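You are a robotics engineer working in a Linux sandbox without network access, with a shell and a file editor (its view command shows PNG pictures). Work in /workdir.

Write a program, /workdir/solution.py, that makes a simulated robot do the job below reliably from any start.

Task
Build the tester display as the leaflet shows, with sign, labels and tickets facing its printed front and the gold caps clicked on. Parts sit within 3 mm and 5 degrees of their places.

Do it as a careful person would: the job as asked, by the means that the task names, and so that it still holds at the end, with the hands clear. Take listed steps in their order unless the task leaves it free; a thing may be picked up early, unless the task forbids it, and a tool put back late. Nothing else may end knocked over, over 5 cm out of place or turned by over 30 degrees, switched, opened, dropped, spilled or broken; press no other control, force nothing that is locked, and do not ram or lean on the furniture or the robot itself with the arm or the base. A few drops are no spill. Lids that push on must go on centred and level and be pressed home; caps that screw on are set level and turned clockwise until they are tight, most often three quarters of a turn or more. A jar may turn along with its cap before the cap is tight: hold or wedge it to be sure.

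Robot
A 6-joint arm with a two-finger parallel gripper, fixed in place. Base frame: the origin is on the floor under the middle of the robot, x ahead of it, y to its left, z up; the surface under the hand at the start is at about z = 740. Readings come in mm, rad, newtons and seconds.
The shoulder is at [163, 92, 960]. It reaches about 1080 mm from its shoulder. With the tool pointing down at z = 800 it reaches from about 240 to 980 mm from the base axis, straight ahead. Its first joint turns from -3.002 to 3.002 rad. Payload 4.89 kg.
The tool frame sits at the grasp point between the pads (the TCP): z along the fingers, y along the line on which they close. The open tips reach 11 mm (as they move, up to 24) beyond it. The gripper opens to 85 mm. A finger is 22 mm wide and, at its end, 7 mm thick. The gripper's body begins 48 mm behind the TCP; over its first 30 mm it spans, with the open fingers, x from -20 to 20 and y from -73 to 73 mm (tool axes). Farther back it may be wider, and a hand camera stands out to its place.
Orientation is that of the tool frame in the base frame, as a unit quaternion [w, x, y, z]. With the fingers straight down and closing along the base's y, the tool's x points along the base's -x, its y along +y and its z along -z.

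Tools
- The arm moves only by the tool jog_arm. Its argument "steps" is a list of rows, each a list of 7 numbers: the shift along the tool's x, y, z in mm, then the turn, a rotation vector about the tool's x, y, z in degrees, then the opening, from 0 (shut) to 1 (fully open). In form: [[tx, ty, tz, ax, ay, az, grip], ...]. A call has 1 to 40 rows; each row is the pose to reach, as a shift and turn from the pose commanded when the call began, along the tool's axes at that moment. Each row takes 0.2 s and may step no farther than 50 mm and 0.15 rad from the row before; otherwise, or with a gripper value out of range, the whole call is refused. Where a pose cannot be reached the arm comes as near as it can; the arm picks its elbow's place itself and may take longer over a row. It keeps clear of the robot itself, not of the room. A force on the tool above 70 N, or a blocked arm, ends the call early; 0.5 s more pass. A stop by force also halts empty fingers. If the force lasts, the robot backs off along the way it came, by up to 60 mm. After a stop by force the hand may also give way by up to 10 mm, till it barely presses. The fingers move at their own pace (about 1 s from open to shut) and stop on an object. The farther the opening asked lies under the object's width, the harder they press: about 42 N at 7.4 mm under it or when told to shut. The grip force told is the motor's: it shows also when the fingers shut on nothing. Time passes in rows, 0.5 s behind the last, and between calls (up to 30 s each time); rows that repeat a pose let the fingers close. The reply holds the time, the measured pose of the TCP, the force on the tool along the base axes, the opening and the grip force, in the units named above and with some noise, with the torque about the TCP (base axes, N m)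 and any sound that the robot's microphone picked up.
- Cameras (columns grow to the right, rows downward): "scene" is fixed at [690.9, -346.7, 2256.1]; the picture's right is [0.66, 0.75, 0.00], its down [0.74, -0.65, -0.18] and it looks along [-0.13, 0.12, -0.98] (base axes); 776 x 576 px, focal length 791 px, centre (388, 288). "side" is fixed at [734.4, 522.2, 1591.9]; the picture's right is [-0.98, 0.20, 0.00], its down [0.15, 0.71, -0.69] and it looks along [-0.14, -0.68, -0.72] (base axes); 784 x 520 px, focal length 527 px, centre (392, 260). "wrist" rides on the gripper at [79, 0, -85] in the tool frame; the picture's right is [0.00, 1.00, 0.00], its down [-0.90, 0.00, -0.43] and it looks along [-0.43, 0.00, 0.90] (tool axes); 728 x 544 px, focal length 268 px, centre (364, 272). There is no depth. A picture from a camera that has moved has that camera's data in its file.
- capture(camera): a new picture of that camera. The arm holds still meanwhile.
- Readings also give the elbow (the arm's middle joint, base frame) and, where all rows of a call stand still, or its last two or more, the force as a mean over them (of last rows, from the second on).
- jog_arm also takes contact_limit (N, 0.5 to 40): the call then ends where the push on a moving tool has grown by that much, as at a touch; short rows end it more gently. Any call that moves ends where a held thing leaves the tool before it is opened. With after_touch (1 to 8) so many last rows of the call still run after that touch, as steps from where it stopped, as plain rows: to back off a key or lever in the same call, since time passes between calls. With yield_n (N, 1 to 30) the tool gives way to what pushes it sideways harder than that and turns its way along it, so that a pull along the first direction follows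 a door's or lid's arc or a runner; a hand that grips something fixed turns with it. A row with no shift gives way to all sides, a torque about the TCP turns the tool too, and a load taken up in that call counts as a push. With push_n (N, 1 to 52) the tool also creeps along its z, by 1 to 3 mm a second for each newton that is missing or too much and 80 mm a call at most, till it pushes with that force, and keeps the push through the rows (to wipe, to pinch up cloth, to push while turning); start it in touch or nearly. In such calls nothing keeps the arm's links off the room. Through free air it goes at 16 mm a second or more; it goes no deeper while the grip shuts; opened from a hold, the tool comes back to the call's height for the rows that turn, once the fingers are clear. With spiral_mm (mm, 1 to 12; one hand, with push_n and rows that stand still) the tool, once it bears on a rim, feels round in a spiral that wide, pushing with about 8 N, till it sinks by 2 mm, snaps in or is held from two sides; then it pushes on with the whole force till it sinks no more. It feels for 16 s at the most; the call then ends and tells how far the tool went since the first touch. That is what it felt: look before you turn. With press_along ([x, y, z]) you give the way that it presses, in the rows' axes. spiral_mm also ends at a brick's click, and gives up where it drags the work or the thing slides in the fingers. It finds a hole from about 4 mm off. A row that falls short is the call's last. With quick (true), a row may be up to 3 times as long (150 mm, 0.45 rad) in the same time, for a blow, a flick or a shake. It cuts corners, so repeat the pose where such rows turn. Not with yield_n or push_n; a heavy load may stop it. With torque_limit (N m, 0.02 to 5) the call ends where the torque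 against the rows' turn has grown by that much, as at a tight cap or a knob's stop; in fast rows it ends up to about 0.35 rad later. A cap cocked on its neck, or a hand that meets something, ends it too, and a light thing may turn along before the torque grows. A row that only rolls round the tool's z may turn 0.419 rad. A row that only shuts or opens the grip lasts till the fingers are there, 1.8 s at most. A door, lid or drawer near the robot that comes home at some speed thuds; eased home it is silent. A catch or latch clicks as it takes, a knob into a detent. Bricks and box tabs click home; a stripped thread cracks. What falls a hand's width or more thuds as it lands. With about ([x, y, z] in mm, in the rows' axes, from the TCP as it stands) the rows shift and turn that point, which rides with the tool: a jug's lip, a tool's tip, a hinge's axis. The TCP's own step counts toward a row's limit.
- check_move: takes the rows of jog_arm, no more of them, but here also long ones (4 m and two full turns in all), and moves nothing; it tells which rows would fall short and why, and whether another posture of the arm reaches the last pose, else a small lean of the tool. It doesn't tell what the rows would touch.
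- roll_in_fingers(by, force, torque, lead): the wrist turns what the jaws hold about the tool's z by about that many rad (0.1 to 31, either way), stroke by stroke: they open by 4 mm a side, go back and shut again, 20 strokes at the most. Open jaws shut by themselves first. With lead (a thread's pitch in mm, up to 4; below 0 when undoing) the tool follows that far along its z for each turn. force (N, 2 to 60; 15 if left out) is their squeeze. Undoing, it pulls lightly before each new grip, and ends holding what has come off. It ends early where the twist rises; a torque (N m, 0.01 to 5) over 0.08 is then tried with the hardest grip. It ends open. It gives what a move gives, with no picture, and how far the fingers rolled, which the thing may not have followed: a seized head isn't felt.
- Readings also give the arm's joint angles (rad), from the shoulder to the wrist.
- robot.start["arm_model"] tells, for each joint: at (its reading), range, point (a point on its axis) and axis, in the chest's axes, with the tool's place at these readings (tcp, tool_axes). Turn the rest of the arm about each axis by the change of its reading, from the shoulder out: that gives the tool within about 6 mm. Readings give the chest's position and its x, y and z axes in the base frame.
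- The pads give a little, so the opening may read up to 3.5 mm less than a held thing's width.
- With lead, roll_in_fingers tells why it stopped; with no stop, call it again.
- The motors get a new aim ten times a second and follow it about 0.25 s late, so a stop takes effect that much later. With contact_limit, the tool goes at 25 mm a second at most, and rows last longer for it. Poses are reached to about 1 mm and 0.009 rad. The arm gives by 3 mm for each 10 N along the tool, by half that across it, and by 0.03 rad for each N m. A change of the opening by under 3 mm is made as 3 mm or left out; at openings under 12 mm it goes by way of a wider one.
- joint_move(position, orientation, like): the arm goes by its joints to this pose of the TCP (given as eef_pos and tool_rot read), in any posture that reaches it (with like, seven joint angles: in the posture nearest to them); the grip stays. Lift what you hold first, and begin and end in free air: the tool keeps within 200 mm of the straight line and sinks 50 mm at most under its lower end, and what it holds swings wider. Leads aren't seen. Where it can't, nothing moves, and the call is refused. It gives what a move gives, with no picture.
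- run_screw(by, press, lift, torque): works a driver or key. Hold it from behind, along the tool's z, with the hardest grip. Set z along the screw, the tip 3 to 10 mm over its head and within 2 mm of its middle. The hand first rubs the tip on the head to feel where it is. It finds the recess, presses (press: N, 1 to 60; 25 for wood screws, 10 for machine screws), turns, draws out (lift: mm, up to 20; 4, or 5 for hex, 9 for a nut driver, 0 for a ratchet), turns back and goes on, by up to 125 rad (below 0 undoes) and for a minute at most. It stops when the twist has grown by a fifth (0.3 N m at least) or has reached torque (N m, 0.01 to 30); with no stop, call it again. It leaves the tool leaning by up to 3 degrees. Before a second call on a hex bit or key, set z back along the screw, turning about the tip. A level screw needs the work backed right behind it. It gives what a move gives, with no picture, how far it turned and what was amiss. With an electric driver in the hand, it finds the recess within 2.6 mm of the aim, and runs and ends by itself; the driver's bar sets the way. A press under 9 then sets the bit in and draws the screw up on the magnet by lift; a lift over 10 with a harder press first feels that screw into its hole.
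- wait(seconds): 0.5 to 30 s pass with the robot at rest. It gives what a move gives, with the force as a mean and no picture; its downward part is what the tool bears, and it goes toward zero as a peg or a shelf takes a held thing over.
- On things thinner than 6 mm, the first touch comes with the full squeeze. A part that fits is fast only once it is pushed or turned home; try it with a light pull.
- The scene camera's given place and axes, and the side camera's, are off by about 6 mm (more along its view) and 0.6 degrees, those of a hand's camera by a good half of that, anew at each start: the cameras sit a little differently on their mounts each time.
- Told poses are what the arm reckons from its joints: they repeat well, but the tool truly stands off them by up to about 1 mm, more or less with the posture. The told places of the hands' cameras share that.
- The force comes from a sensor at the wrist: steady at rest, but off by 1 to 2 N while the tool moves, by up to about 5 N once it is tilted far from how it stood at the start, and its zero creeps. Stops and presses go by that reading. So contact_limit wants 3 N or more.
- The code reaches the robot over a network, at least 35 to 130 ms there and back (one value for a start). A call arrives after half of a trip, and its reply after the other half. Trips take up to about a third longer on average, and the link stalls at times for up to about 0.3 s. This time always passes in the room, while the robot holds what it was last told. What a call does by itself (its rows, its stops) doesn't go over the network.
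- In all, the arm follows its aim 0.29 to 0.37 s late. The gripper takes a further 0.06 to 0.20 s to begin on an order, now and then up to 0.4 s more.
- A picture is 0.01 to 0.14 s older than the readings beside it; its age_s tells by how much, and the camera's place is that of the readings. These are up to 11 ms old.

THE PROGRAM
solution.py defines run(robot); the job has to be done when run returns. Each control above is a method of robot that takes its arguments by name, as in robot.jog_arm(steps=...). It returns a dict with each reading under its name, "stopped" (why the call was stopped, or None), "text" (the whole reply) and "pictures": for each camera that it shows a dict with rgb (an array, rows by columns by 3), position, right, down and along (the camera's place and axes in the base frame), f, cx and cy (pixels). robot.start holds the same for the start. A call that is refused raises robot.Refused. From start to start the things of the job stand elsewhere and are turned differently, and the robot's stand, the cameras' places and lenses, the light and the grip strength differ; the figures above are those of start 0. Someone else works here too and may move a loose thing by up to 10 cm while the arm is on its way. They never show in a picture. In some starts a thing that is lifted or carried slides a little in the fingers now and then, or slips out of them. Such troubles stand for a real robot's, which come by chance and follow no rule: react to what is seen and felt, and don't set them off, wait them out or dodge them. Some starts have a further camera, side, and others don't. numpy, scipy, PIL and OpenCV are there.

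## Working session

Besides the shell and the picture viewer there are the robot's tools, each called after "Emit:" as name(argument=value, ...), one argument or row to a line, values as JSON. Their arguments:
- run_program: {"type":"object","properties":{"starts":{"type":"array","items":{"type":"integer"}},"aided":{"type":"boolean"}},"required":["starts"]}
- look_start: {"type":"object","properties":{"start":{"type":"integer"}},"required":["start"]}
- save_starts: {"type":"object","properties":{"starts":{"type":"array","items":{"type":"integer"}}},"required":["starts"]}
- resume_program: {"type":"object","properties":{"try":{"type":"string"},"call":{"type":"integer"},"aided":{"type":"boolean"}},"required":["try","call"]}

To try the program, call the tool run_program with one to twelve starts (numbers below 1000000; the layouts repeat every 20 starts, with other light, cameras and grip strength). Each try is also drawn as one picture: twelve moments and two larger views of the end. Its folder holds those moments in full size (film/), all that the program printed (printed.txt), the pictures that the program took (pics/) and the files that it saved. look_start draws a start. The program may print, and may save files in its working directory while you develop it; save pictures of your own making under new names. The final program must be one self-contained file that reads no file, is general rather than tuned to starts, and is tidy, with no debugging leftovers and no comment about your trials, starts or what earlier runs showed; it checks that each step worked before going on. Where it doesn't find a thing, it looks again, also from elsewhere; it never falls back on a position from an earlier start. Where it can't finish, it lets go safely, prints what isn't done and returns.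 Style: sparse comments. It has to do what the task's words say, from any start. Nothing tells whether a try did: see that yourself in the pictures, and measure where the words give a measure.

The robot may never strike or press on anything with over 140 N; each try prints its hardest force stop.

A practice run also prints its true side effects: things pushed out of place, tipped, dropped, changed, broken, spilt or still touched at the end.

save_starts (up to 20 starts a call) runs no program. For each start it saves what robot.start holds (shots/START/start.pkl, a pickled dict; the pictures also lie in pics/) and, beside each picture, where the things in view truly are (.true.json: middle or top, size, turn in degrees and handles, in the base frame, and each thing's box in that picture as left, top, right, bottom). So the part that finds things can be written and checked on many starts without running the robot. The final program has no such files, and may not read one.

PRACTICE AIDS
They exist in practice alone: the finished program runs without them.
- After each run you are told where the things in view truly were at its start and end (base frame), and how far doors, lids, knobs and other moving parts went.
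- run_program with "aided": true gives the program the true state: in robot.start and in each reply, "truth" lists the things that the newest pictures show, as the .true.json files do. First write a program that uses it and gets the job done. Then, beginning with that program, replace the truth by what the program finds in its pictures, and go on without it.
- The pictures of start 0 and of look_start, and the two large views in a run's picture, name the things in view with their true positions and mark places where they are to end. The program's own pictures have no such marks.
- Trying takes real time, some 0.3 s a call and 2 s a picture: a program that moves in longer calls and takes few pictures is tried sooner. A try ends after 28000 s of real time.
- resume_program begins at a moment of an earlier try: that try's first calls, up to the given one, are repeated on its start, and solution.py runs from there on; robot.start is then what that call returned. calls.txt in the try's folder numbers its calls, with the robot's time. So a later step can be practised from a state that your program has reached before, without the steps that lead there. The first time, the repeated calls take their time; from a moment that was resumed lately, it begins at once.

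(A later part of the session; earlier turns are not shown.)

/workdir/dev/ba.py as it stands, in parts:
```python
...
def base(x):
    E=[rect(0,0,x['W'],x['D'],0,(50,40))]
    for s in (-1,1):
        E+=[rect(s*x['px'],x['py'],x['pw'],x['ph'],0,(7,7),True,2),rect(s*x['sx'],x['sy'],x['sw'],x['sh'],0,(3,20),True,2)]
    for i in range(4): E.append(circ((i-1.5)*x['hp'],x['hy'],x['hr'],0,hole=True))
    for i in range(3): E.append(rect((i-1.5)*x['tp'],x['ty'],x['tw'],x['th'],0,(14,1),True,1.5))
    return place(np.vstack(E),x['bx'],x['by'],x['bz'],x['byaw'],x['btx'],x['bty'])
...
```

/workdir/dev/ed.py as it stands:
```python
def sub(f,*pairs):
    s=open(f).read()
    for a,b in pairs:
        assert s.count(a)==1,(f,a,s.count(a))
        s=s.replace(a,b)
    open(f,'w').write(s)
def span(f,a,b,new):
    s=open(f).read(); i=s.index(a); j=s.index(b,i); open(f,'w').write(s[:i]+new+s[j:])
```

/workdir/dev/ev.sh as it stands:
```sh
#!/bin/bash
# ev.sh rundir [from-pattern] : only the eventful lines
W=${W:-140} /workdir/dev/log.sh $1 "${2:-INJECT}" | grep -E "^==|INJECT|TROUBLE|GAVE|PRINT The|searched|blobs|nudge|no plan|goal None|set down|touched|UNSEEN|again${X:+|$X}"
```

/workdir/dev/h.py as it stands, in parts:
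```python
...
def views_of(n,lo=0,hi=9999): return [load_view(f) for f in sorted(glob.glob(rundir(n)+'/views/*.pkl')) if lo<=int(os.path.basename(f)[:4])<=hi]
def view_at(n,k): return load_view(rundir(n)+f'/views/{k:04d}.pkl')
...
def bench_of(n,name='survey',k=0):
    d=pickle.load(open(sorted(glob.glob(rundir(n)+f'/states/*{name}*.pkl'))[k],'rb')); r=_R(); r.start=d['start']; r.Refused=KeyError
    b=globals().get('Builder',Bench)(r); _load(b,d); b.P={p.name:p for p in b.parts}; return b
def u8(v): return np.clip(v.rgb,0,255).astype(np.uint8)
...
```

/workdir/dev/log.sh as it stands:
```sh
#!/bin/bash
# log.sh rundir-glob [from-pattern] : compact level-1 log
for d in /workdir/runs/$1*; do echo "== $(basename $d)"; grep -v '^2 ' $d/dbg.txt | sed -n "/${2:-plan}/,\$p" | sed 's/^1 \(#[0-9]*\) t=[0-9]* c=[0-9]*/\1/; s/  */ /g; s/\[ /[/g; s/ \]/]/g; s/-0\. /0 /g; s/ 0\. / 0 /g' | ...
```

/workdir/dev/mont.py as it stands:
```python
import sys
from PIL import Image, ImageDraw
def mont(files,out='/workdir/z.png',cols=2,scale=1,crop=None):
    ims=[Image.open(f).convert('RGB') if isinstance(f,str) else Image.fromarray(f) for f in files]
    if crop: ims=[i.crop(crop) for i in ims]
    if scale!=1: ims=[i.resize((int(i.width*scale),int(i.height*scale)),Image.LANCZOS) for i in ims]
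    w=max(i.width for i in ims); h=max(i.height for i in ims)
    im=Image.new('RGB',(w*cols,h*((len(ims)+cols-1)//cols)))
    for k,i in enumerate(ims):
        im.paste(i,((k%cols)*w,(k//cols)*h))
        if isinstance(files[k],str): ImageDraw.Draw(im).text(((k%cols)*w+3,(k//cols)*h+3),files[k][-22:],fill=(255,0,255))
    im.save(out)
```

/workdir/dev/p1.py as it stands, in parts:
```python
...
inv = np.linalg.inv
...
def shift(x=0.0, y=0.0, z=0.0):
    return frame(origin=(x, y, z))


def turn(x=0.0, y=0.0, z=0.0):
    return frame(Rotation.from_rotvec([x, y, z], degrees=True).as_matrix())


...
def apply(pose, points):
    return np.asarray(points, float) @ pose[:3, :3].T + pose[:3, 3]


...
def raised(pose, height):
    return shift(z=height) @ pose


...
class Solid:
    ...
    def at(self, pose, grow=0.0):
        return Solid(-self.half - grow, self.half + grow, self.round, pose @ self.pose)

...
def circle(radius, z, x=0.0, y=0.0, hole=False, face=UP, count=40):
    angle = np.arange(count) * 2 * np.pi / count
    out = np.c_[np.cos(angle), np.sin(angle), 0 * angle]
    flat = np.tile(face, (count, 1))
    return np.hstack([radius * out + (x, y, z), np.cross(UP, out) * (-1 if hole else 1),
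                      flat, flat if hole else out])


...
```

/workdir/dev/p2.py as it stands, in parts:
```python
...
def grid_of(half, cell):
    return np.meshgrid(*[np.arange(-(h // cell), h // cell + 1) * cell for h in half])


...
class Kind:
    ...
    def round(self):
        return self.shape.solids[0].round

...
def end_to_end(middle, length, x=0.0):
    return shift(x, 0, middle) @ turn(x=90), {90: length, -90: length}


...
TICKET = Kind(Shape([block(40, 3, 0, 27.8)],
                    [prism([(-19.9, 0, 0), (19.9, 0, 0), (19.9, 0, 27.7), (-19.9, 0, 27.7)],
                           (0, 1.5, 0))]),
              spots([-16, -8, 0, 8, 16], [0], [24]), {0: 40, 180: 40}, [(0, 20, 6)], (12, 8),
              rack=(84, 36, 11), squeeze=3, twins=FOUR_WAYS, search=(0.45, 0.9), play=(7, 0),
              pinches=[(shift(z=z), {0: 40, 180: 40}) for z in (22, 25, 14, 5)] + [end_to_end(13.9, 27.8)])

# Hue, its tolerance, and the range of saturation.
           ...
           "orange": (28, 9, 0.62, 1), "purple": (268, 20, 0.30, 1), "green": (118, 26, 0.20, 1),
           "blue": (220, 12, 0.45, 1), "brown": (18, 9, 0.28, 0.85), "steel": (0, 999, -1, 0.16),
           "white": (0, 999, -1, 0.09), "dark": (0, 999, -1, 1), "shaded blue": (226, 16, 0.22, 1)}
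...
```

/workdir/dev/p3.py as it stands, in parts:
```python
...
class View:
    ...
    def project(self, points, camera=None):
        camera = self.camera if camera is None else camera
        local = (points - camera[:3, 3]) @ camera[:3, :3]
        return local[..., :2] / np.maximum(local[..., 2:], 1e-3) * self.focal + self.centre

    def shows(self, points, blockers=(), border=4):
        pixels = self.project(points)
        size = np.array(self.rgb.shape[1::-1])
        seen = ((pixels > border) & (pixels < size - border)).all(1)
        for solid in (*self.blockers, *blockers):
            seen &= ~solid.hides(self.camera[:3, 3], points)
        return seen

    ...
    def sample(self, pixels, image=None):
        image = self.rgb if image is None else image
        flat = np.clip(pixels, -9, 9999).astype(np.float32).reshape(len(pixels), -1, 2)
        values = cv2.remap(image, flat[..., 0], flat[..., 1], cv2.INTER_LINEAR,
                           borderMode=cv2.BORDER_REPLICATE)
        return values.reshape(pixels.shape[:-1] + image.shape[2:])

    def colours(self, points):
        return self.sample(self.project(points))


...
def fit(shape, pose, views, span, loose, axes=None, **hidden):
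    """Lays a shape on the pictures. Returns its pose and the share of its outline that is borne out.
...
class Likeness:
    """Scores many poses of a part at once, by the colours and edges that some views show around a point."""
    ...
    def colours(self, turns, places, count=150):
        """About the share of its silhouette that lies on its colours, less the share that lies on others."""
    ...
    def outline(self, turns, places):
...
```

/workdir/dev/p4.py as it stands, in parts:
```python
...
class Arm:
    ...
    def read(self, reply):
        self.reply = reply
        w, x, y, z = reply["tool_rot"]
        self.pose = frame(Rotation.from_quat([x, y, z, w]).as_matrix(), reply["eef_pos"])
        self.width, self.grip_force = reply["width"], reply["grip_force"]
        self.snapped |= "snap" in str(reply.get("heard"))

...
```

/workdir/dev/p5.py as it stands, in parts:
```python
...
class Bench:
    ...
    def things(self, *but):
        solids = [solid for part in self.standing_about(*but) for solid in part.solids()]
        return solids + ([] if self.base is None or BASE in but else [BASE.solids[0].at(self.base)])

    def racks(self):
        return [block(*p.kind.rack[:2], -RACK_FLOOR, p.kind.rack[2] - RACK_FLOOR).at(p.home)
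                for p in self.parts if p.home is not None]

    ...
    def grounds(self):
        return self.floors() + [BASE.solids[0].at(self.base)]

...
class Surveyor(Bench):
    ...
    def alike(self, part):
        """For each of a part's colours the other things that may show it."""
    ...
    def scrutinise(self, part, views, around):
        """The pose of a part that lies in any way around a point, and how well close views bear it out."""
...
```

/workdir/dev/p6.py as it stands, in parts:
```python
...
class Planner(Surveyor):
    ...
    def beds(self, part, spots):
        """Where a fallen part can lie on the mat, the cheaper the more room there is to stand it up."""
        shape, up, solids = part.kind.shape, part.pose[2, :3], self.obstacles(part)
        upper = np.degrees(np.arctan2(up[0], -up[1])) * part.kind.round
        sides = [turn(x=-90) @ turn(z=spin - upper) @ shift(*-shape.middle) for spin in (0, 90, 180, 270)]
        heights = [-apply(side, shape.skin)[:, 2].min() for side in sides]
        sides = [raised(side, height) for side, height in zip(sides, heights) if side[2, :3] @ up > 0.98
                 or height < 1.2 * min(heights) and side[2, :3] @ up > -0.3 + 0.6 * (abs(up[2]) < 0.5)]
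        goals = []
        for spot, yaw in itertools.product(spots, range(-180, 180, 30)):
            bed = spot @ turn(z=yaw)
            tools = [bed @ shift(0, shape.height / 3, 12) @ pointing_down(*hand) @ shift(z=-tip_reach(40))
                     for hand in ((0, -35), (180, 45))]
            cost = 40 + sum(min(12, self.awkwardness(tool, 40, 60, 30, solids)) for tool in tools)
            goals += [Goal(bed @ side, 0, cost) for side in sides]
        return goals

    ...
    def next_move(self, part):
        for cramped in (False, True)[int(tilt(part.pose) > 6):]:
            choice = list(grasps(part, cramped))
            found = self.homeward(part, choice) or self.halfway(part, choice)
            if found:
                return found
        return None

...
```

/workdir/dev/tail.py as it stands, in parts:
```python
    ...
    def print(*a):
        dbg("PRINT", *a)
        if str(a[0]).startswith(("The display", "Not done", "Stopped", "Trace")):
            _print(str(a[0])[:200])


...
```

```bash
cd /workdir; export OMP_NUM_THREADS=1 OPENBLAS_NUM_THREADS=1; cat > /tmp/t6.py <<'E'
exec(open('dev/h.py').read())
r,n='33/161',666
b=bench_of(r,f'{n:04d}_searched'); p=b.P['blue ticket']; p.pose=None
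close=views_of(r,n-14,n)[-5:]; m=b.extra['middle']; print(apply(inv(b.base),m))
L=Likeness(p,close,b.alike(p),b.things(p)+b.racks(),m,b.base[2,3]-19,b.grounds()[-1])
best=None
for a in (17,-17):
    pose=b.base@shift(-24.6,-78.6,10.8)@turn(y=a)@shift(*-TICKET.shape.middle)
    pose,sh=fit(TICKET.shape,pose,close,(2,2,2,5,4,2),(4,4,4,9,9,4),pose@shift(z=14),blockers=b.things(p))
    if best is None or sh>best[0]: best=sh,pose
sh,pose=best; R,c=pose[None,:3,:3],apply(pose,[TICKET.shape.middle]); print(sh,L.colours(R,c),L.outline(R,c))
ims=[]
for v,im in zip(close,L.images):
    x,y=v.project(c[0]).astype(int); S=50
    a=u8(v)[y-S:y+S,x-S:x+S]; e=np.uint8(127+127*im[y-S:y+S,x-S:x+S,0]); ims.append(cv2.resize(np.vstack([a,np.dstack([e]*3)]),None,fx=3,fy=3))
cv2.imwrite('/tmp/a.png',np.hstack(ims)[...,::-1])
E
python3 /tmp/t6.py
```

```text
[-31.73 -77.32   0.  ]
0.8547717842323651 [-0.08] [0.08]
```

View /tmp/a.png

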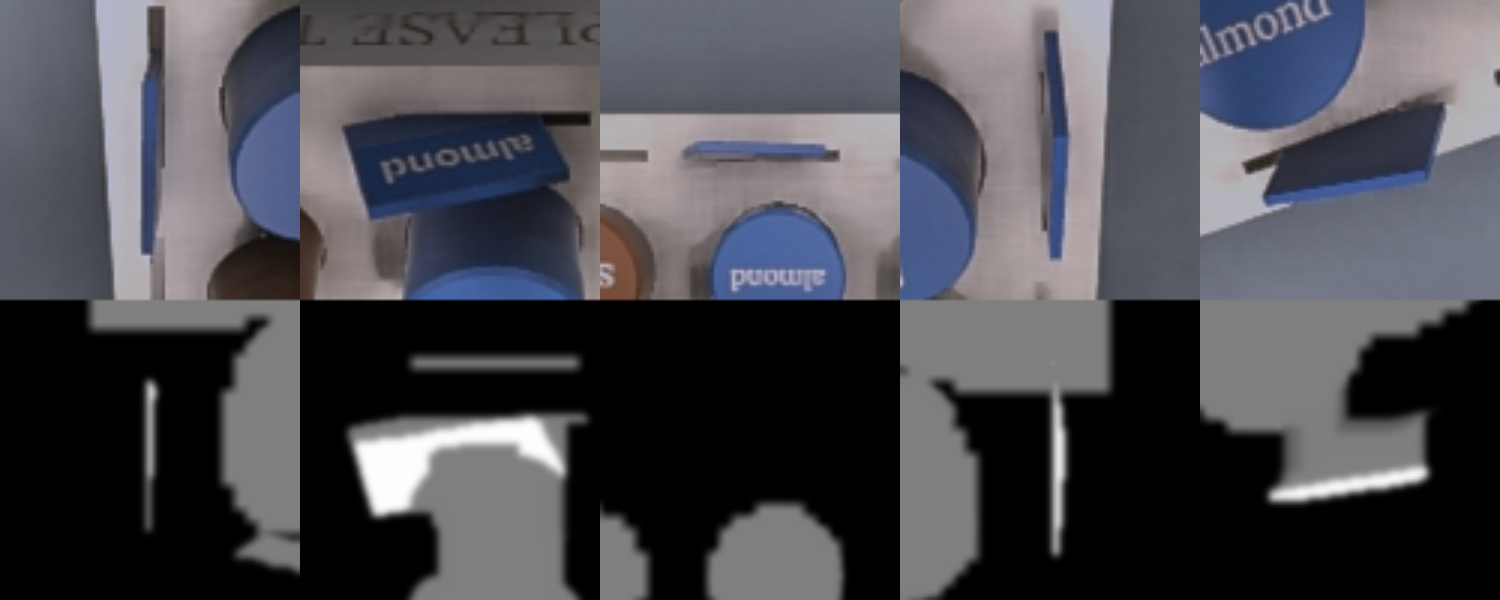

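```bash
cd /workdir; export OMP_NUM_THREADS=1 OPENBLAS_NUM_THREADS=1; cat > /tmp/t7.py <<'E'
exec(open('dev/h.py').read())
def hsv(c): return cv2.cvtColor(np.float32(c).reshape(-1,1,3),cv2.COLOR_RGB2HSV).reshape(-1,3)
for d in sorted(glob.glob('runs/033_*'))+sorted(glob.glob('runs/032_*')):
    r=d[6:8]+'/'+d.split('start')[1]
    b=bench_of(r,'before_left_post'); V=views_of(r,0,32)
    x,y=grid_of((420,150),15); pts=apply(b.mat,np.c_[x.ravel(),y.ravel(),0*x.ravel()])
    th=[s.at(np.eye(4),6) for s in b.things()+b.racks()]
    H=np.vstack([hsv(v.sample(v.project(pts[v.shows(pts,th)]),cv2.GaussianBlur(v.rgb,(0,0),.7))) for v in V if v.shows(pts,th).sum()>3])
    pot=b.P['blue pot']; top=apply(pot.pose,circle(17,36,count=12)[:,:3])
    P=np.vstack([hsv(v.colours(top)) for v in V if v.shows(top,b.things(pot)).all()])
    print(r,'mat hue',np.percentile(H[:,0],[5,95]).round(),'sat',np.percentile(H[:,1],[50,95,99]).round(2),'val',np.percentile(H[:,2],[1,50]).round(),' lid hue',np.percentile(P[:,0],[10,90]).round(),'sat',np.percentile(P[:,1],[10,50]).round(2))
v=view_at('33/161',662); b=bench_of('33/161','0666_searched'); c=v.project(apply(b.base,[(-24.6,-80,24)]))[0].astype(int); print(hsv(v.rgb[c[1]-6:c[1]+6,c[0]]).round(2))
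v=view_at('33/161',666); c=v.project(apply(b.base,[(-24.6,-79,10)]))[0].astype(int); print(hsv(v.rgb[c[1]-8:c[1]+8:2,c[0]]).round(2))
E
python3 /tmp/t7.py 2>&1 | head -50
```

```text
33/152 mat hue [208. 214.] sat [0.22 0.24 0.24] val [ 47. 114.]  lid hue [218. 221.] sat [0.42 0.56]
33/153 mat hue [206. 214.] sat [0.22 0.23 0.24] val [ 61. 120.]  lid hue [218. 223.] sat [0.41 0.58]
33/154 mat hue [206. 215.] sat [0.22 0.23 0.24] val [ 46. 118.]  lid hue [211. 221.] sat [0.24 0.49]
33/155 mat hue [206. 213.] sat [0.22 0.24 0.24] val [ 67. 130.]  lid hue [218. 225.] sat [0.31 0.57]
33/156 mat hue [207. 213.] sat [0.21 0.22 0.23] val [ 53. 123.]  lid hue [218. 233.] sat [0.07 0.38]
33/157 mat hue [209. 215.] sat [0.22 0.24 0.24] val [ 48. 117.]  lid hue [218. 221.] sat [0.44 0.56]
33/158 mat hue [205. 216.] sat [0.22 0.24 0.25] val [ 47. 107.]  lid hue [218. 222.] sat [0.43 0.54]
33/159 mat hue [207. 214.] sat [0.21 0.23 0.23] val [ 59. 126.]  lid hue [218. 222.] sat [0.23 0.54]
33/160 mat hue [206. 215.] sat [0.22 0.23 0.24] val [ 52. 120.]  lid hue [219. 221.] sat [0.44 0.56]
33/161 mat hue [220. 228.] sat [0.14 0.15 0.16] val [ 49. 118.]  lid hue [221. 227.] sat [0.29 0.51]
33/162 mat hue [207. 212.] sat [0.2  0.21 0.22] val [ 62. 118.]  lid hue [218. 221.] sat [0.44 0.56]
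33/163 mat hue [208. 213.] sat [0.22 0.23 0.24] val [ 49. 122.]  lid hue [218. 221.] sat [0.44 0.55]
32/140 mat hue [208. 215.] sat [0.22 0.23 0.24] val [ 48. 115.]  lid hue [218. 222.] sat [0.06 0.5 ]
32/141 mat hue [207. 214.] sat [0.22 0.24 0.25] val [ 53. 116.]  lid hue [218. 223.] sat [0.39 0.56]
32/142 mat hue [206. 214.] sat [0.22 0.23 0.24] val [ 60. 129.]  lid hue [217. 221.] sat [0.35 0.53]
32/143 mat hue [211. 215.] sat [0.2  0.21 0.22] val [ 52. 115.]  lid hue [219. 222.] sat [0.4  0.55]
32/144 mat hue [206. 216.] sat [0.23 0.25 0.26] val [ 51. 121.]  lid hue [219. 226.] sat [0.26 0.49]
32/145 mat hue [208. 215.] sat [0.22 0.24 0.25] val [ 54. 125.]  lid hue [217. 221.] sat [0.34 0.52]
32/146 mat hue [207. 214.] sat [0.23 0.24 0.25] val [ 50. 116.]  lid hue [217. 222.] sat [0.29 0.5 ]
32/147 mat hue [207. 212.] sat [0.22 0.23 0.23] val [ 48. 115.]  lid hue [213. 220.] sat [0.35 0.55]
32/148 mat hue [208. 213.] sat [0.21 0.22 0.22] val [ 55. 115.]  lid hue [ 43. 225.] sat [0.11 0.47]
32/149 mat hue [208. 213.] sat [0.21 0.22 0.23] val [ 57. 120.]  lid hue [218. 221.] sat [0.43 0.53]
32/150 mat hue [208. 214.] sat [0.22 0.23 0.24] val [ 60. 126.]  lid hue [218. 221.] sat [0.39 0.54]
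32/151 mat hue [206. 215.] sat [0.22 0.24 0.24] val [ 48. 119.]  lid hue [217. 222.] sat [0.35 0.55]
[[354.55   0.07 161.  ]
 [354.55   0.07 158.  ]
 [354.     0.06 158.  ]
 [340.     0.06 153.  ]
 [270.     0.08 159.  ]
 [235.38   0.19 136.  ]
 [228.24   0.36 142.  ]
 [227.08   0.42 153.  ]
 [228.24   0.37 139.  ]
 [237.5    0.2  119.  ]
 [277.5    0.08 101.  ]
 [  0.     0.09  86.  ]]
[[264.     0.13  39.  ]
 [235.38   0.25  53.  ]
 [235.71   0.25  57.  ]
 [235.71   0.24  59.  ]
 [232.     0.25  61.  ]
 [232.94   0.25  67.  ]
 [236.47   0.26  66.  ]
 [236.25   0.26  62.  ]]
```

```bash
cd /workdir; export OMP_NUM_THREADS=1 OPENBLAS_NUM_THREADS=1; sed -i 's/"blue": (220, 12, 0.45, 1)/"blue": (222, 14, 0.36, 1)/' dev/p2.py; python3 /tmp/t6.py; NV=4 timeout 560 python3 dev/find_t.py 33/152:728 33/156:634 33/159:880 33/160:684 33/161:666 | tail; cat dev/surv_t.py; cat dev/tick_d.py | head -30
```

```text
[-31.73 -77.32   0.  ]
0.8547717842323651 [0.06] [0.08]
33/152:728 blue ticket 5v 12s share 1.02 tilt 14 true 14 err [-0.2  0.9  0.3]
33/156:634 blue ticket 5v 9s share 1.02 tilt 4 true 4 err [ 0.3 -1.3  0.4]
33/159:880 blue ticket 5v 10s share 0.98 tilt 70 true 68 err [-1.   0.1  0.4]
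33/160:684 blue ticket 5v 11s share 0.91 tilt 14 true 14 err [ 0.4  0.1 -0.3]
33/161:666 blue ticket 5v 8s share 0.95 tilt 17 true 17 err [-0.9 -0.1  0.4]
exec(open('dev/h.py').read())
LEVEL=0
for key in sys.argv[1:]:
    b=bench_of(key,'before_left_post'); old={p.name:p.pose for p in b.parts}
    V=views_of(key,0,40)[:9]
    for v in V: v.camera=v.told@b.error
    for p in b.parts: p.pose=p.home=None
    b.surveyed=False; out=[]; low=(9,'')
    order = (SHELF, POST, SIGN, TESTER, SUPPORT, POT, CAP, TICKET, CUP)
    for p in sorted(b.parts,key=lambda p:order.index(p.kind)):
        pose,score=b.locate(p,V); p.pose=pose if score>.42 else None
        low=min(low,(round(score,2),p.name))
        d=99 if pose is None else min(norm((pose-old[q.name])[:3,3]) for q in b.parts if q.kind is p.kind and q.colour==p.colour)
        if d>3: out.append(f'{p.name} {d:.0f} {score:.2f}')
    print(key,low,out,flush=True)
"""tick_d.py: cache poses of searched tickets -> dev/tick.pkl"""
exec(open('dev/h.py').read())
LEVEL=0
cases=[]
for f in sorted(glob.glob('runs/0[23]*/states/*searched_*ticket*')):
    r=f.split('/')[1]; cases.append((f"{int(r[:3])}/{r.split('start')[1]}",int(os.path.basename(f)[:4]),os.path.basename(f)[14:-4].replace('_',' ')))
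def one(c):
    r,n,name=c
    try:
        b=bench_of(r,f'{n:04d}_searched'); p=b.P[name]
        close=views_of(r,n-14,n)[-b.extra.get('close',5):]
        pose,sh=b.scrutinise(p,close,b.extra['middle'].copy())
    except Exception as e: return c,None,0,repr(e)
    tf=rundir(r)+f'/truth/{n:04d}.pkl'
    T=[t for t in pickle.load(open(tf,'rb')) if t['name']==tname(p)] if os.path.exists(tf) else []
    return c,pose,sh,T
import multiprocessing as mp
print(len(cases))
res=mp.Pool(2).map(one,cases,1)
pickle.dump(res,open('dev/tick.pkl','wb'))
for c,pose,sh,T in res: print(c,None if pose is None else round(tilt(pose)),round(sh,2),[(t['tilt'],t['yaw']) for t in T] if isinstance(T,list) else T)
```

```bash
cd /workdir; export OMP_NUM_THREADS=1 OPENBLAS_NUM_THREADS=1; (python3 dev/surv_t.py $(for i in $(seq 152 163); do echo 33/$i; done) > /tmp/s1.txt 2>&1 & python3 dev/surv_t.py $(for i in $(seq 140 151); do echo 32/$i; done) > /tmp/s2.txt 2>&1; wait); cat /tmp/s1.txt /tmp/s2.txt | cut -c1-160 | head -30
```

```text
33/152 (np.float64(0.55), 'steel cup') []
33/153 (np.float64(0.64), 'steel cup') []
33/154 (np.float64(0.65), 'steel cup') []
33/155 (np.float64(0.68), 'sign') []
33/156 (np.float64(0.7), 'steel cup') []
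33/157 (np.float64(0.82), 'blue pot') []
33/158 (np.float64(0.68), 'steel cup') []
33/159 (np.float64(0.8), 'sign') []
33/160 (np.float64(0.7), 'steel cup') []
33/161 (np.float64(0.58), 'steel cup') []
33/162 (np.float64(0.74), 'steel cup') []
33/163 (np.float64(0.79), 'blue pot') []
32/140 (np.float64(0.8), 'sign') []
32/141 (np.float64(0.73), 'steel cup') []
32/142 (np.float64(0.74), 'steel cup') []
32/143 (np.float64(0.74), 'steel cup') []
32/144 (np.float64(0.63), 'steel cup') []
32/145 (np.float64(0.57), 'steel cup') []
32/146 (np.float64(0.68), 'steel cup') []
32/147 (np.float64(0.77), 'sign') []
32/148 (np.float64(0.72), 'sign') []
32/149 (np.float64(0.77), 'steel cup') []
32/150 (np.float64(0.71), 'sign') []
32/151 (np.float64(0.72), 'steel cup') []
```

```bash
cd /workdir; export OMP_NUM_THREADS=1 OPENBLAS_NUM_THREADS=1; timeout 570 python3 dev/find_t.py true false 2>&1 | cut -c1-110 | head -40
```

```text
18/0:71 left post 5v 20s share 0.91 tilt 94 true 94 err [-0.7 -0.2 -0.6]
18/21:395 right cap 5v 8s share 0.73 tilt 88 at [-214. -101.   13.]
18/7:232 right support 5v 9s share 0.84 tilt 90 true 90 err [1.3 0.  0. ]
18/7:605 green ticket 5v 12s share 0.99 tilt 90 true 90 err [0.6 0.  0.8]
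19/1:69 left post 5v 17s share 0.97 tilt 82 true 82 err [1.  1.3 0.3]
19/1:156 sign 5v 19s share 0.88 tilt 108 true 108 err [1.  1.4 0.2]
19/1:1408 right support 5v 7s share 0.63 tilt 80 true 80 err [-0.2  1.4 -0.6]
19/1:1627 green pot 5v 8s share 0.92 tilt 0 true 0 err [ 0.8  0.8 -0.2]
19/1:1811 green ticket 5v 11s share 1.04 tilt 90 true 90 err [1.2 0.5 0.3]
19/2:120 sign 5v 18s share 0.88 tilt 110 true 108 err [0.3 1.7 0.8]
19/3:117 sign 5v 18s share 0.99 tilt 89 true 90 err [ 0.2 -0.1  0.7]
19/3:300 sign 5v 11s share 0.00
19/3:641 pink tester 4v 9s share 0.76 tilt 90 true 90 err [0.1 0.4 0.3]
19/3:1752 brown ticket 5v 11s share 1.05 tilt 90 true 90 err [-0.5  0.4  0.8]
19/3:1815 brown ticket 5v 9s share 0.98 tilt 10 true 12 err [ 0.4 -0.1 -0.3]
19/4:118 right post 5v 19s share 0.91 tilt 94 true 94 err [ 0.7  0.5 -0. ]
19/4:274 left support 5v 9s share 0.80 tilt 90 true 90 err [-0.5  1.   0.1]
19/5:200 right cap 3v 5s share 0.78 tilt 89 at [157.  86.  12.]
19/5:554 right cap 4v 6s share 0.85 tilt 88 at [17. 93. 39.]
19/5:840 right cap 5v 8s share 0.80 tilt 121 at [ -8. 129.  38.]
19/5:1701 steel cup 4v 11s share 0.96 tilt 90 at [ 95. -65.  21.]
19/6:115 sign 5v 19s share 0.94 tilt 90 true 90 err [ 0.6 -0.3  0.8]
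19/6:147 sign 5v 18s share 0.90 tilt 91 true 90 err [ 0.5 -0.5  1.4]
19/5:230 right cap 4v 7s share 0.71 tilt 89 at [162.  40.  12.]
19/1:618 left cap 5v 5s share 0.00
19/1:673 left cap 5v 8s share 0.00
19/1:837 left cap 5v 6s share 0.00
19/5:282 right cap 5v 6s share 0.00
19/5:390 right cap 5v 5s share 0.00
19/5:1419 steel cup 5v 13s share 0.00
19/5:1430 steel cup 5v 12s share 0.00
19/5:1491 steel cup 5v 12s share 0.00
19/5:1500 steel cup 4v 10s share 0.10 tilt 90 at [262. -91.  21.]
19/5:1803 steel cup 5v 11s share 0.00
19/5:1850 steel cup 4v 12s share 0.92 tilt 91 at [ 95. -64.  21.]
19/4:88 right post 5v 23s share 0.58 tilt 0 true 0 err [-57.8  28.8  18.8]
```

```bash
cd /workdir; export OMP_NUM_THREADS=1 OPENBLAS_NUM_THREADS=1; cat > /tmp/t8.py <<'E'
exec(open('dev/h.py').read())
for arg in sys.argv[1:]:
    r,n=arg.split(':'); n=int(n)
    b=bench_of(r,f'{n:04d}_searched'); p=b.P['blue ticket']; p.pose=None
    p.pose,sh=b.scrutinise(p,views_of(r,n-14,n)[-5:],b.extra['middle']); t=time.time()
    f=b.next_move(p); print('=>',arg,f and (f[0].width,f[1].spin,f[1].depth),round(time.time()-t))
E
(python3 /tmp/t8.py 33/152:728 33/156:634 > /tmp/s1.txt 2>&1 & python3 /tmp/t8.py 33/159:880 33/160:684 33/161:666 > /tmp/s2.txt 2>&1; wait); cat /tmp/s1.txt /tmp/s2.txt | cut -c1-150 | head -40
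```

```text
searched blue ticket [-33.74 -12.4   35.79] 13.61 1.02
plan blue ticket width 40 slants 13.61 0.00 yaw -0.00 goal 0 [-38. -13.  18.   0.   0.  -0.] 5.04
=> 33/152:728 (40, 0, 8) 1
searched blue ticket [-37.85 -13.11  32.04] 4.36 1.02
plan blue ticket width 40 slants 4.36 0.00 yaw 0.00 goal 0 [-38. -12.  18.   0.   0.  -0.] 3.25
=> 33/156:634 (40, 0, 8) 0
searched blue ticket [-42.81 -11.23  41.55] 69.65 0.98
no plan blue ticket 1
no plan blue ticket 62
=> 33/159:880 None 1
searched blue ticket [-37.87 -13.76  35.99] 13.92 0.91
plan blue ticket width 40 slants 13.92 0.00 yaw 0.00 goal 0 [-38. -13.  18.  -0.  -0.  -0.] 12.13
=> 33/160:684 (40, 0, 8) 3
searched blue ticket [-29.78 -13.53  37.14] 17.10 0.95
plan blue ticket width 40 slants 17.10 0.00 yaw -0.00 goal 0 [-38. -13.  18.   0.  -0.  -0.] 5.23
=> 33/161:666 (40, 0, 8) 1
```

```bash
cd /workdir; dev/ev.sh 033_start155 "#" | cut -c1-170 | head -50; grep -n "above 70\|over 70\|70 N" runs/033_start152/dbg.txt | cut -c1-260 | head -5
```

```text
== 033_start155
#127 TROUBLE the left cap isn't where it was
#143 again steel cup 0.66
#143 blobs [[0.93 [-173. -42. 11.]] [0.65 [-253. 103. 30.]] [0.01 [-345. 0 28.]]]
#153 searched left cap [-173.68 -40.87 11.27] 0.00 0.79
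#436 UNSEEN steel cup 0.51
#458 INJECTED green ticket [299.49 -123.07 75.97 -127.14 127. 0.2]
#458 TROUBLE a move stopped (injected drop)
#475 blobs [[0.46 [-366. 195. -3.]] [0.31 [-101. -11. 44.]]]
#496 searched green ticket [-103.2 -11.69 37.57] 89.74 0.53
#507 searched green ticket [-103.36 -11.77 37.73] 90.48 0.58
#508 no plan green ticket 1
#508 plan green ticket width 27.80 slants 0.00 0.00 yaw 0.00 goal None [54. -100. 20. 0 -90. 0.] 46.33
#508 no plan green ticket 1
#508 no plan green ticket 62
#508 plan green ticket width 27.80 slants 0.00 0.00 yaw 0.00 goal None [-126. -100. 20. 0 -90. 0.] 46.33
#508 no plan green ticket 1
#508 no plan green ticket 62
#508 plan green ticket width 27.80 slants 0.00 0.00 yaw 0.00 goal None [-6. -100. 20. 0 -90. 0.] 46.33
#508 no plan green ticket 1
#508 no plan green ticket 62
#508 plan green ticket width 27.80 slants 0.00 0.00 yaw 30.00 goal None [-188. -93. 20. 24. -88. 24.] 46.80
#508 no plan green ticket 1
#508 no plan green ticket 62
#508 plan green ticket width 27.80 slants 0.00 0.00 yaw 60.00 goal None [-13. -88. 20. 47. -81. 47.] 47.28
#508 no plan green ticket 1
#508 no plan green ticket 62
#508 plan green ticket width 27.80 slants 0.00 0.00 yaw 60.00 goal None [-73. -88. 20. 47. -81. 47.] 47.28
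#508 no plan green ticket 1
#508 no plan green ticket 62
#526 set down -0.95
#538 searched green ticket [40.42 -100.44 19.55] 89.68 0.81
#539 no plan green ticket 1
#539 plan green ticket width 27.80 slants 0.00 0.00 yaw 0.00 goal None [-46. -100. 20. 0 -90. 0.] 44.01
#539 no plan green ticket 1
#539 no plan green ticket 62
#539 plan green ticket width 27.80 slants 0.00 0.00 yaw 0.00 goal None [14. -100. 20. 0 -90. 0.] 44.01
#539 no plan green ticket 1
#539 no plan green ticket 62
#539 plan green ticket width 27.80 slants 0.00 0.00 yaw 0.00 goal None [-106. -100. 20. 0 -90. 0.] 44.01
#539 no plan green ticket 1
#539 no plan green ticket 62
#539 plan green ticket width 27.80 slants 0.00 0.00 yaw 30.00 goal None [-168. -93. 20. 24. -88. 24.] 44.47
#539 no plan green ticket 1
#539 no plan green ticket 62
#539 plan green ticket width 27.80 slants 0.00 0.00 yaw 60.00 goal None [-53. -88. 20. 47. -81. 47.] 44.96
#539 no plan green ticket 1
#539 no plan green ticket 62
#539 plan green ticket width 27.80 slants 0.00 0.00 yaw 90.00 goal None [-180. -86. 20. 69. -69. 69.] 45.44
#539 no plan green ticket 1
229:2 #109 t=221 c=59   jog 2 {} [ 0.63  0.33 -0.31  0.08 -0.16  0.18] [0.40 -0.30 -0.90] 2.70 31.70 None 
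389:2 #203 t=396 c=77   jog 3 {'contact_limit': 4} [ 0.13  0.5  -0.3  -0.    0.14  0.02] [0.60 -0.10 -0.20] 24.80 32.70 None 
414:2 #222 t=425 c=78   jog 1 {} [ 0.1   0.7  -0.21  0.28  0.12 -0.01] [-0.40 -0.30 -0.10] 8.00 36.70 None 
425:2 #230 t=437 c=78   jog 1 {} [-0.03 -0.22  0.52 -0.18 -0.04 -0.07] [0.50 0.00 -0.30] 8.00 36.70 None 
430:2 #234 t=441 c=78   jog 1 {} [-0.71  0.26 -0.02 -0.24 -0.05 -0.1 ] [0.20 0.60 -0.30] 8.00 36.70 None 
```

```bash
cd /workdir; export OMP_NUM_THREADS=1 OPENBLAS_NUM_THREADS=1; cat > /tmp/e4.py <<'E'
exec(open('/workdir/dev/ed.py').read())
sub('dev/p6.py',('''        sides = [raised(side, height) for side, height in zip(sides, heights) if side[2, :3] @ up > 0.98
                 or height < 1.2 * min(heights) and side[2, :3] @ up > -0.3 + 0.6 * (abs(up[2]) < 0.5)]
''','''        upended = np.ptp(shape.skin @ up) > 3 * min(heights) or abs(up[2]) > 0.5
        sides = [raised(side, height) for side, height in zip(sides, heights) if side[2, :3] @ up > 0.98
                 or height < 1.2 * min(heights) and side[2, :3] @ up > (-0.3 if upended else 0.3)]
'''))
E
python3 /tmp/e4.py; sed -i "s/p=b.P\['blue ticket'\]/p=b.P[os.environ.get('P','blue ticket')]/" /tmp/t8.py; (P="green ticket" python3 /tmp/t8.py 33/155:507 33/155:538 > /tmp/s1.txt 2>&1 & python3 /tmp/t8.py 33/159:880 > /tmp/s2.txt 2>&1; wait); cat /tmp/s1.txt /tmp/s2.txt | cut -c1-150 | head -50;  grep -n "stopped in" runs/033_start152/dbg.txt | grep -v "changed by as much\|torque" | cut -c1-300 | head -5
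```

```text
searched green ticket [-103.36  -11.76   37.74] 90.50 0.97
no plan green ticket 1
plan green ticket width 27.80 slants 0.00 0.00 yaw 0.00 goal None [  -6. -100.   20.    0.  -90.    0.] 46.33
no plan green ticket 1
no plan green ticket 62
plan green ticket width 27.80 slants 0.00 0.00 yaw 0.00 goal None [  54. -100.   20.    0.  -90.    0.] 46.33
no plan green ticket 1
no plan green ticket 62
plan green ticket width 27.80 slants 0.00 0.00 yaw 0.00 goal None [-126. -100.   20.    0.  -90.    0.] 46.33
no plan green ticket 1
no plan green ticket 62
plan green ticket width 27.80 slants 0.00 0.00 yaw 30.00 goal None [-188.  -93.   20.   24.  -88.   24.] 46.80
no plan green ticket 1
no plan green ticket 62
plan green ticket width 27.80 slants 0.00 0.00 yaw 60.00 goal None [ 47. -88.  20.  47. -81.  47.] 47.28
no plan green ticket 1
no plan green ticket 62
plan green ticket width 27.80 slants 0.00 0.00 yaw 60.00 goal None [-13. -88.  20.  47. -81.  47.] 47.28
no plan green ticket 1
no plan green ticket 62
=> 33/155:507 (27.8, None, 0) 6
searched green ticket [  40.42 -100.44   19.55] 89.68 0.92
no plan green ticket 1
plan green ticket width 27.80 slants 0.00 0.00 yaw 0.00 goal None [-106. -100.   20.    0.  -90.    0.] 44.01
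no plan green ticket 1
no plan green ticket 62
plan green ticket width 27.80 slants 0.00 0.00 yaw 0.00 goal None [  14. -100.   20.    0.  -90.    0.] 44.01
no plan green ticket 1
no plan green ticket 62
plan green ticket width 27.80 slants 0.00 0.00 yaw 0.00 goal None [ -46. -100.   20.    0.  -90.    0.] 44.01
no plan green ticket 1
no plan green ticket 62
plan green ticket width 27.80 slants 0.00 0.00 yaw 30.00 goal None [-168.  -93.   20.   24.  -88.   24.] 44.47
no plan green ticket 1
no plan green ticket 62
plan green ticket width 27.80 slants 0.00 0.00 yaw 60.00 goal None [-53. -88.  20.  47. -81.  47.] 44.96
no plan green ticket 1
no plan green ticket 62
plan green ticket width 27.80 slants 0.00 0.00 yaw 90.00 goal None [-120.  -86.   20.   69.  -69.   69.] 45.44
no plan green ticket 1
no plan green ticket 62
=> 33/155:538 (27.8, None, 0) 6
searched blue ticket [-42.81 -11.23  41.55] 69.65 0.98
no plan blue ticket 1
no plan blue ticket 182
=> 33/159:880 None 4
490:2 #278 t=499 c=80   jog 10 {} [-0.  0.  0. -0.  0. -0.] [0.40 0.80 0.10] 20.70 0.10 stopped in row 5: the held thing left the tool; the commanded pose is now the measured one thud
491:1 #278 t=499 c=80 TROUBLE a move stopped (stopped in row 5: the held thing left the tool; the commanded pose is now the measured one)
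492:1 #278 t=499 c=80 PRINT At the shelf: a move stopped (stopped in row 5: the held thing left the tool; the co.
881:2 #513 t=877 c=128   jog 12 {} [ 0. -0.  0.  0.  0. -0.] [-0.10 0.40 -0.50] 29.60 0.10 stopped in row 12: the held thing left the tool; the commanded pose is now the measured on 
882:1 #513 t=877 c=128 TROUBLE a move stopped (stopped in row 12: the held thing left the tool; the commanded pose is now the measured one)
```

```bash
cd /workdir; export OMP_NUM_THREADS=1 OPENBLAS_NUM_THREADS=1; cat > /tmp/e5.py <<'E'
exec(open('/workdir/dev/ed.py').read())
sub('dev/p6.py',('''        upended = np.ptp(shape.skin @ up) > 3 * min(heights) or abs(up[2]) > 0.5
        sides = [raised(side, height) for side, height in zip(sides, heights) if side[2, :3] @ up > 0.98
                 or height < 1.2 * min(heights) and side[2, :3] @ up > (-0.3 if upended else 0.3)]
''','''        sides = [raised(side, height) for side, height in zip(sides, heights) if side[2, :3] @ up > 0.98
                 or height < 1.2 * min(heights) and side[2, :3] @ up > -0.3 + 0.6 * (abs(up[2]) < 0.5)]
'''))
sub('dev/p2.py',('''for z in (22, 25, 14, 5)] + [end_to_end(13.9, 27.8)])''','''for z in (22, 25, 14, 5)] + [end_to_end(13.9, 27.8)]
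              + [(shift(x, 0, 23), {90: 3, -90: 3}) for x in (0, 9, -9)])'''))
E
python3 /tmp/e5.py; (P="green ticket" python3 /tmp/t8.py 33/155:507 33/155:538 > /tmp/s1.txt 2>&1 & python3 /tmp/t8.py 33/159:880 33/160:684 33/161:666 > /tmp/s2.txt 2>&1; wait); cat /tmp/s1.txt /tmp/s2.txt | cut -c1-150 | head -50;  grep -n "stopped" runs/033_start152/dbg.txt | grep -v "changed by as much\|torque\|held thing\|injected" | cut -c1-300 | head -5
```

```text
searched green ticket [-103.36  -11.76   37.74] 90.50 0.97
no plan green ticket 1
plan green ticket width 27.80 slants 0.00 0.00 yaw 0.00 goal None [ -66. -100.   20.    0.  -90.    0.] 46.33
no plan green ticket 1
plan green ticket width 3 slants 60.00 30.00 yaw 90.03 goal None [ 299. -123.    4.   -0.   -0.    0.] 17.23
=> 33/155:507 (27.8, None, 0) 6
searched green ticket [  40.42 -100.44   19.55] 89.68 0.92
no plan green ticket 1
plan green ticket width 3 slants 60.00 30.00 yaw 90.03 goal None [ 299. -123.    4.   -0.   -0.    0.] 17.23
plan green ticket width 40 slants 0.00 0.00 yaw 0.00 goal 0 [-102.  -12.   18.    0.   -0.    0.] 0.16
=> 33/155:538 (3, None, 7.0) 4
searched blue ticket [-42.81 -11.23  41.55] 69.65 0.98
plan blue ticket width 3 slants 32.15 37.50 yaw 90.00 goal 0 [-37. -11.  18.  -0.   0.  -0.] 41.55
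=> 33/159:880 (3, 0, 8) 2
searched blue ticket [-37.87 -13.76  35.99] 13.92 0.91
plan blue ticket width 40 slants 13.92 0.00 yaw 0.00 goal 0 [-38. -13.  18.  -0.  -0.  -0.] 12.13
=> 33/160:684 (40, 0, 8) 3
searched blue ticket [-29.78 -13.53  37.14] 17.10 0.95
plan blue ticket width 40 slants 17.10 0.00 yaw -0.00 goal 0 [-38. -13.  18.   0.  -0.  -0.] 5.23
=> 33/161:666 (40, 0, 8) 1
1121:2 #652 t=1164 c=197   jog 12 {'contact_limit': 3} [ 0. -0.  0. -0. -0.  0.] [1.20 -1.10 0.60] 40.00 19.40 stopped in row 11: the force on the tool passed its limit at 70 N (the readings are from a 
```

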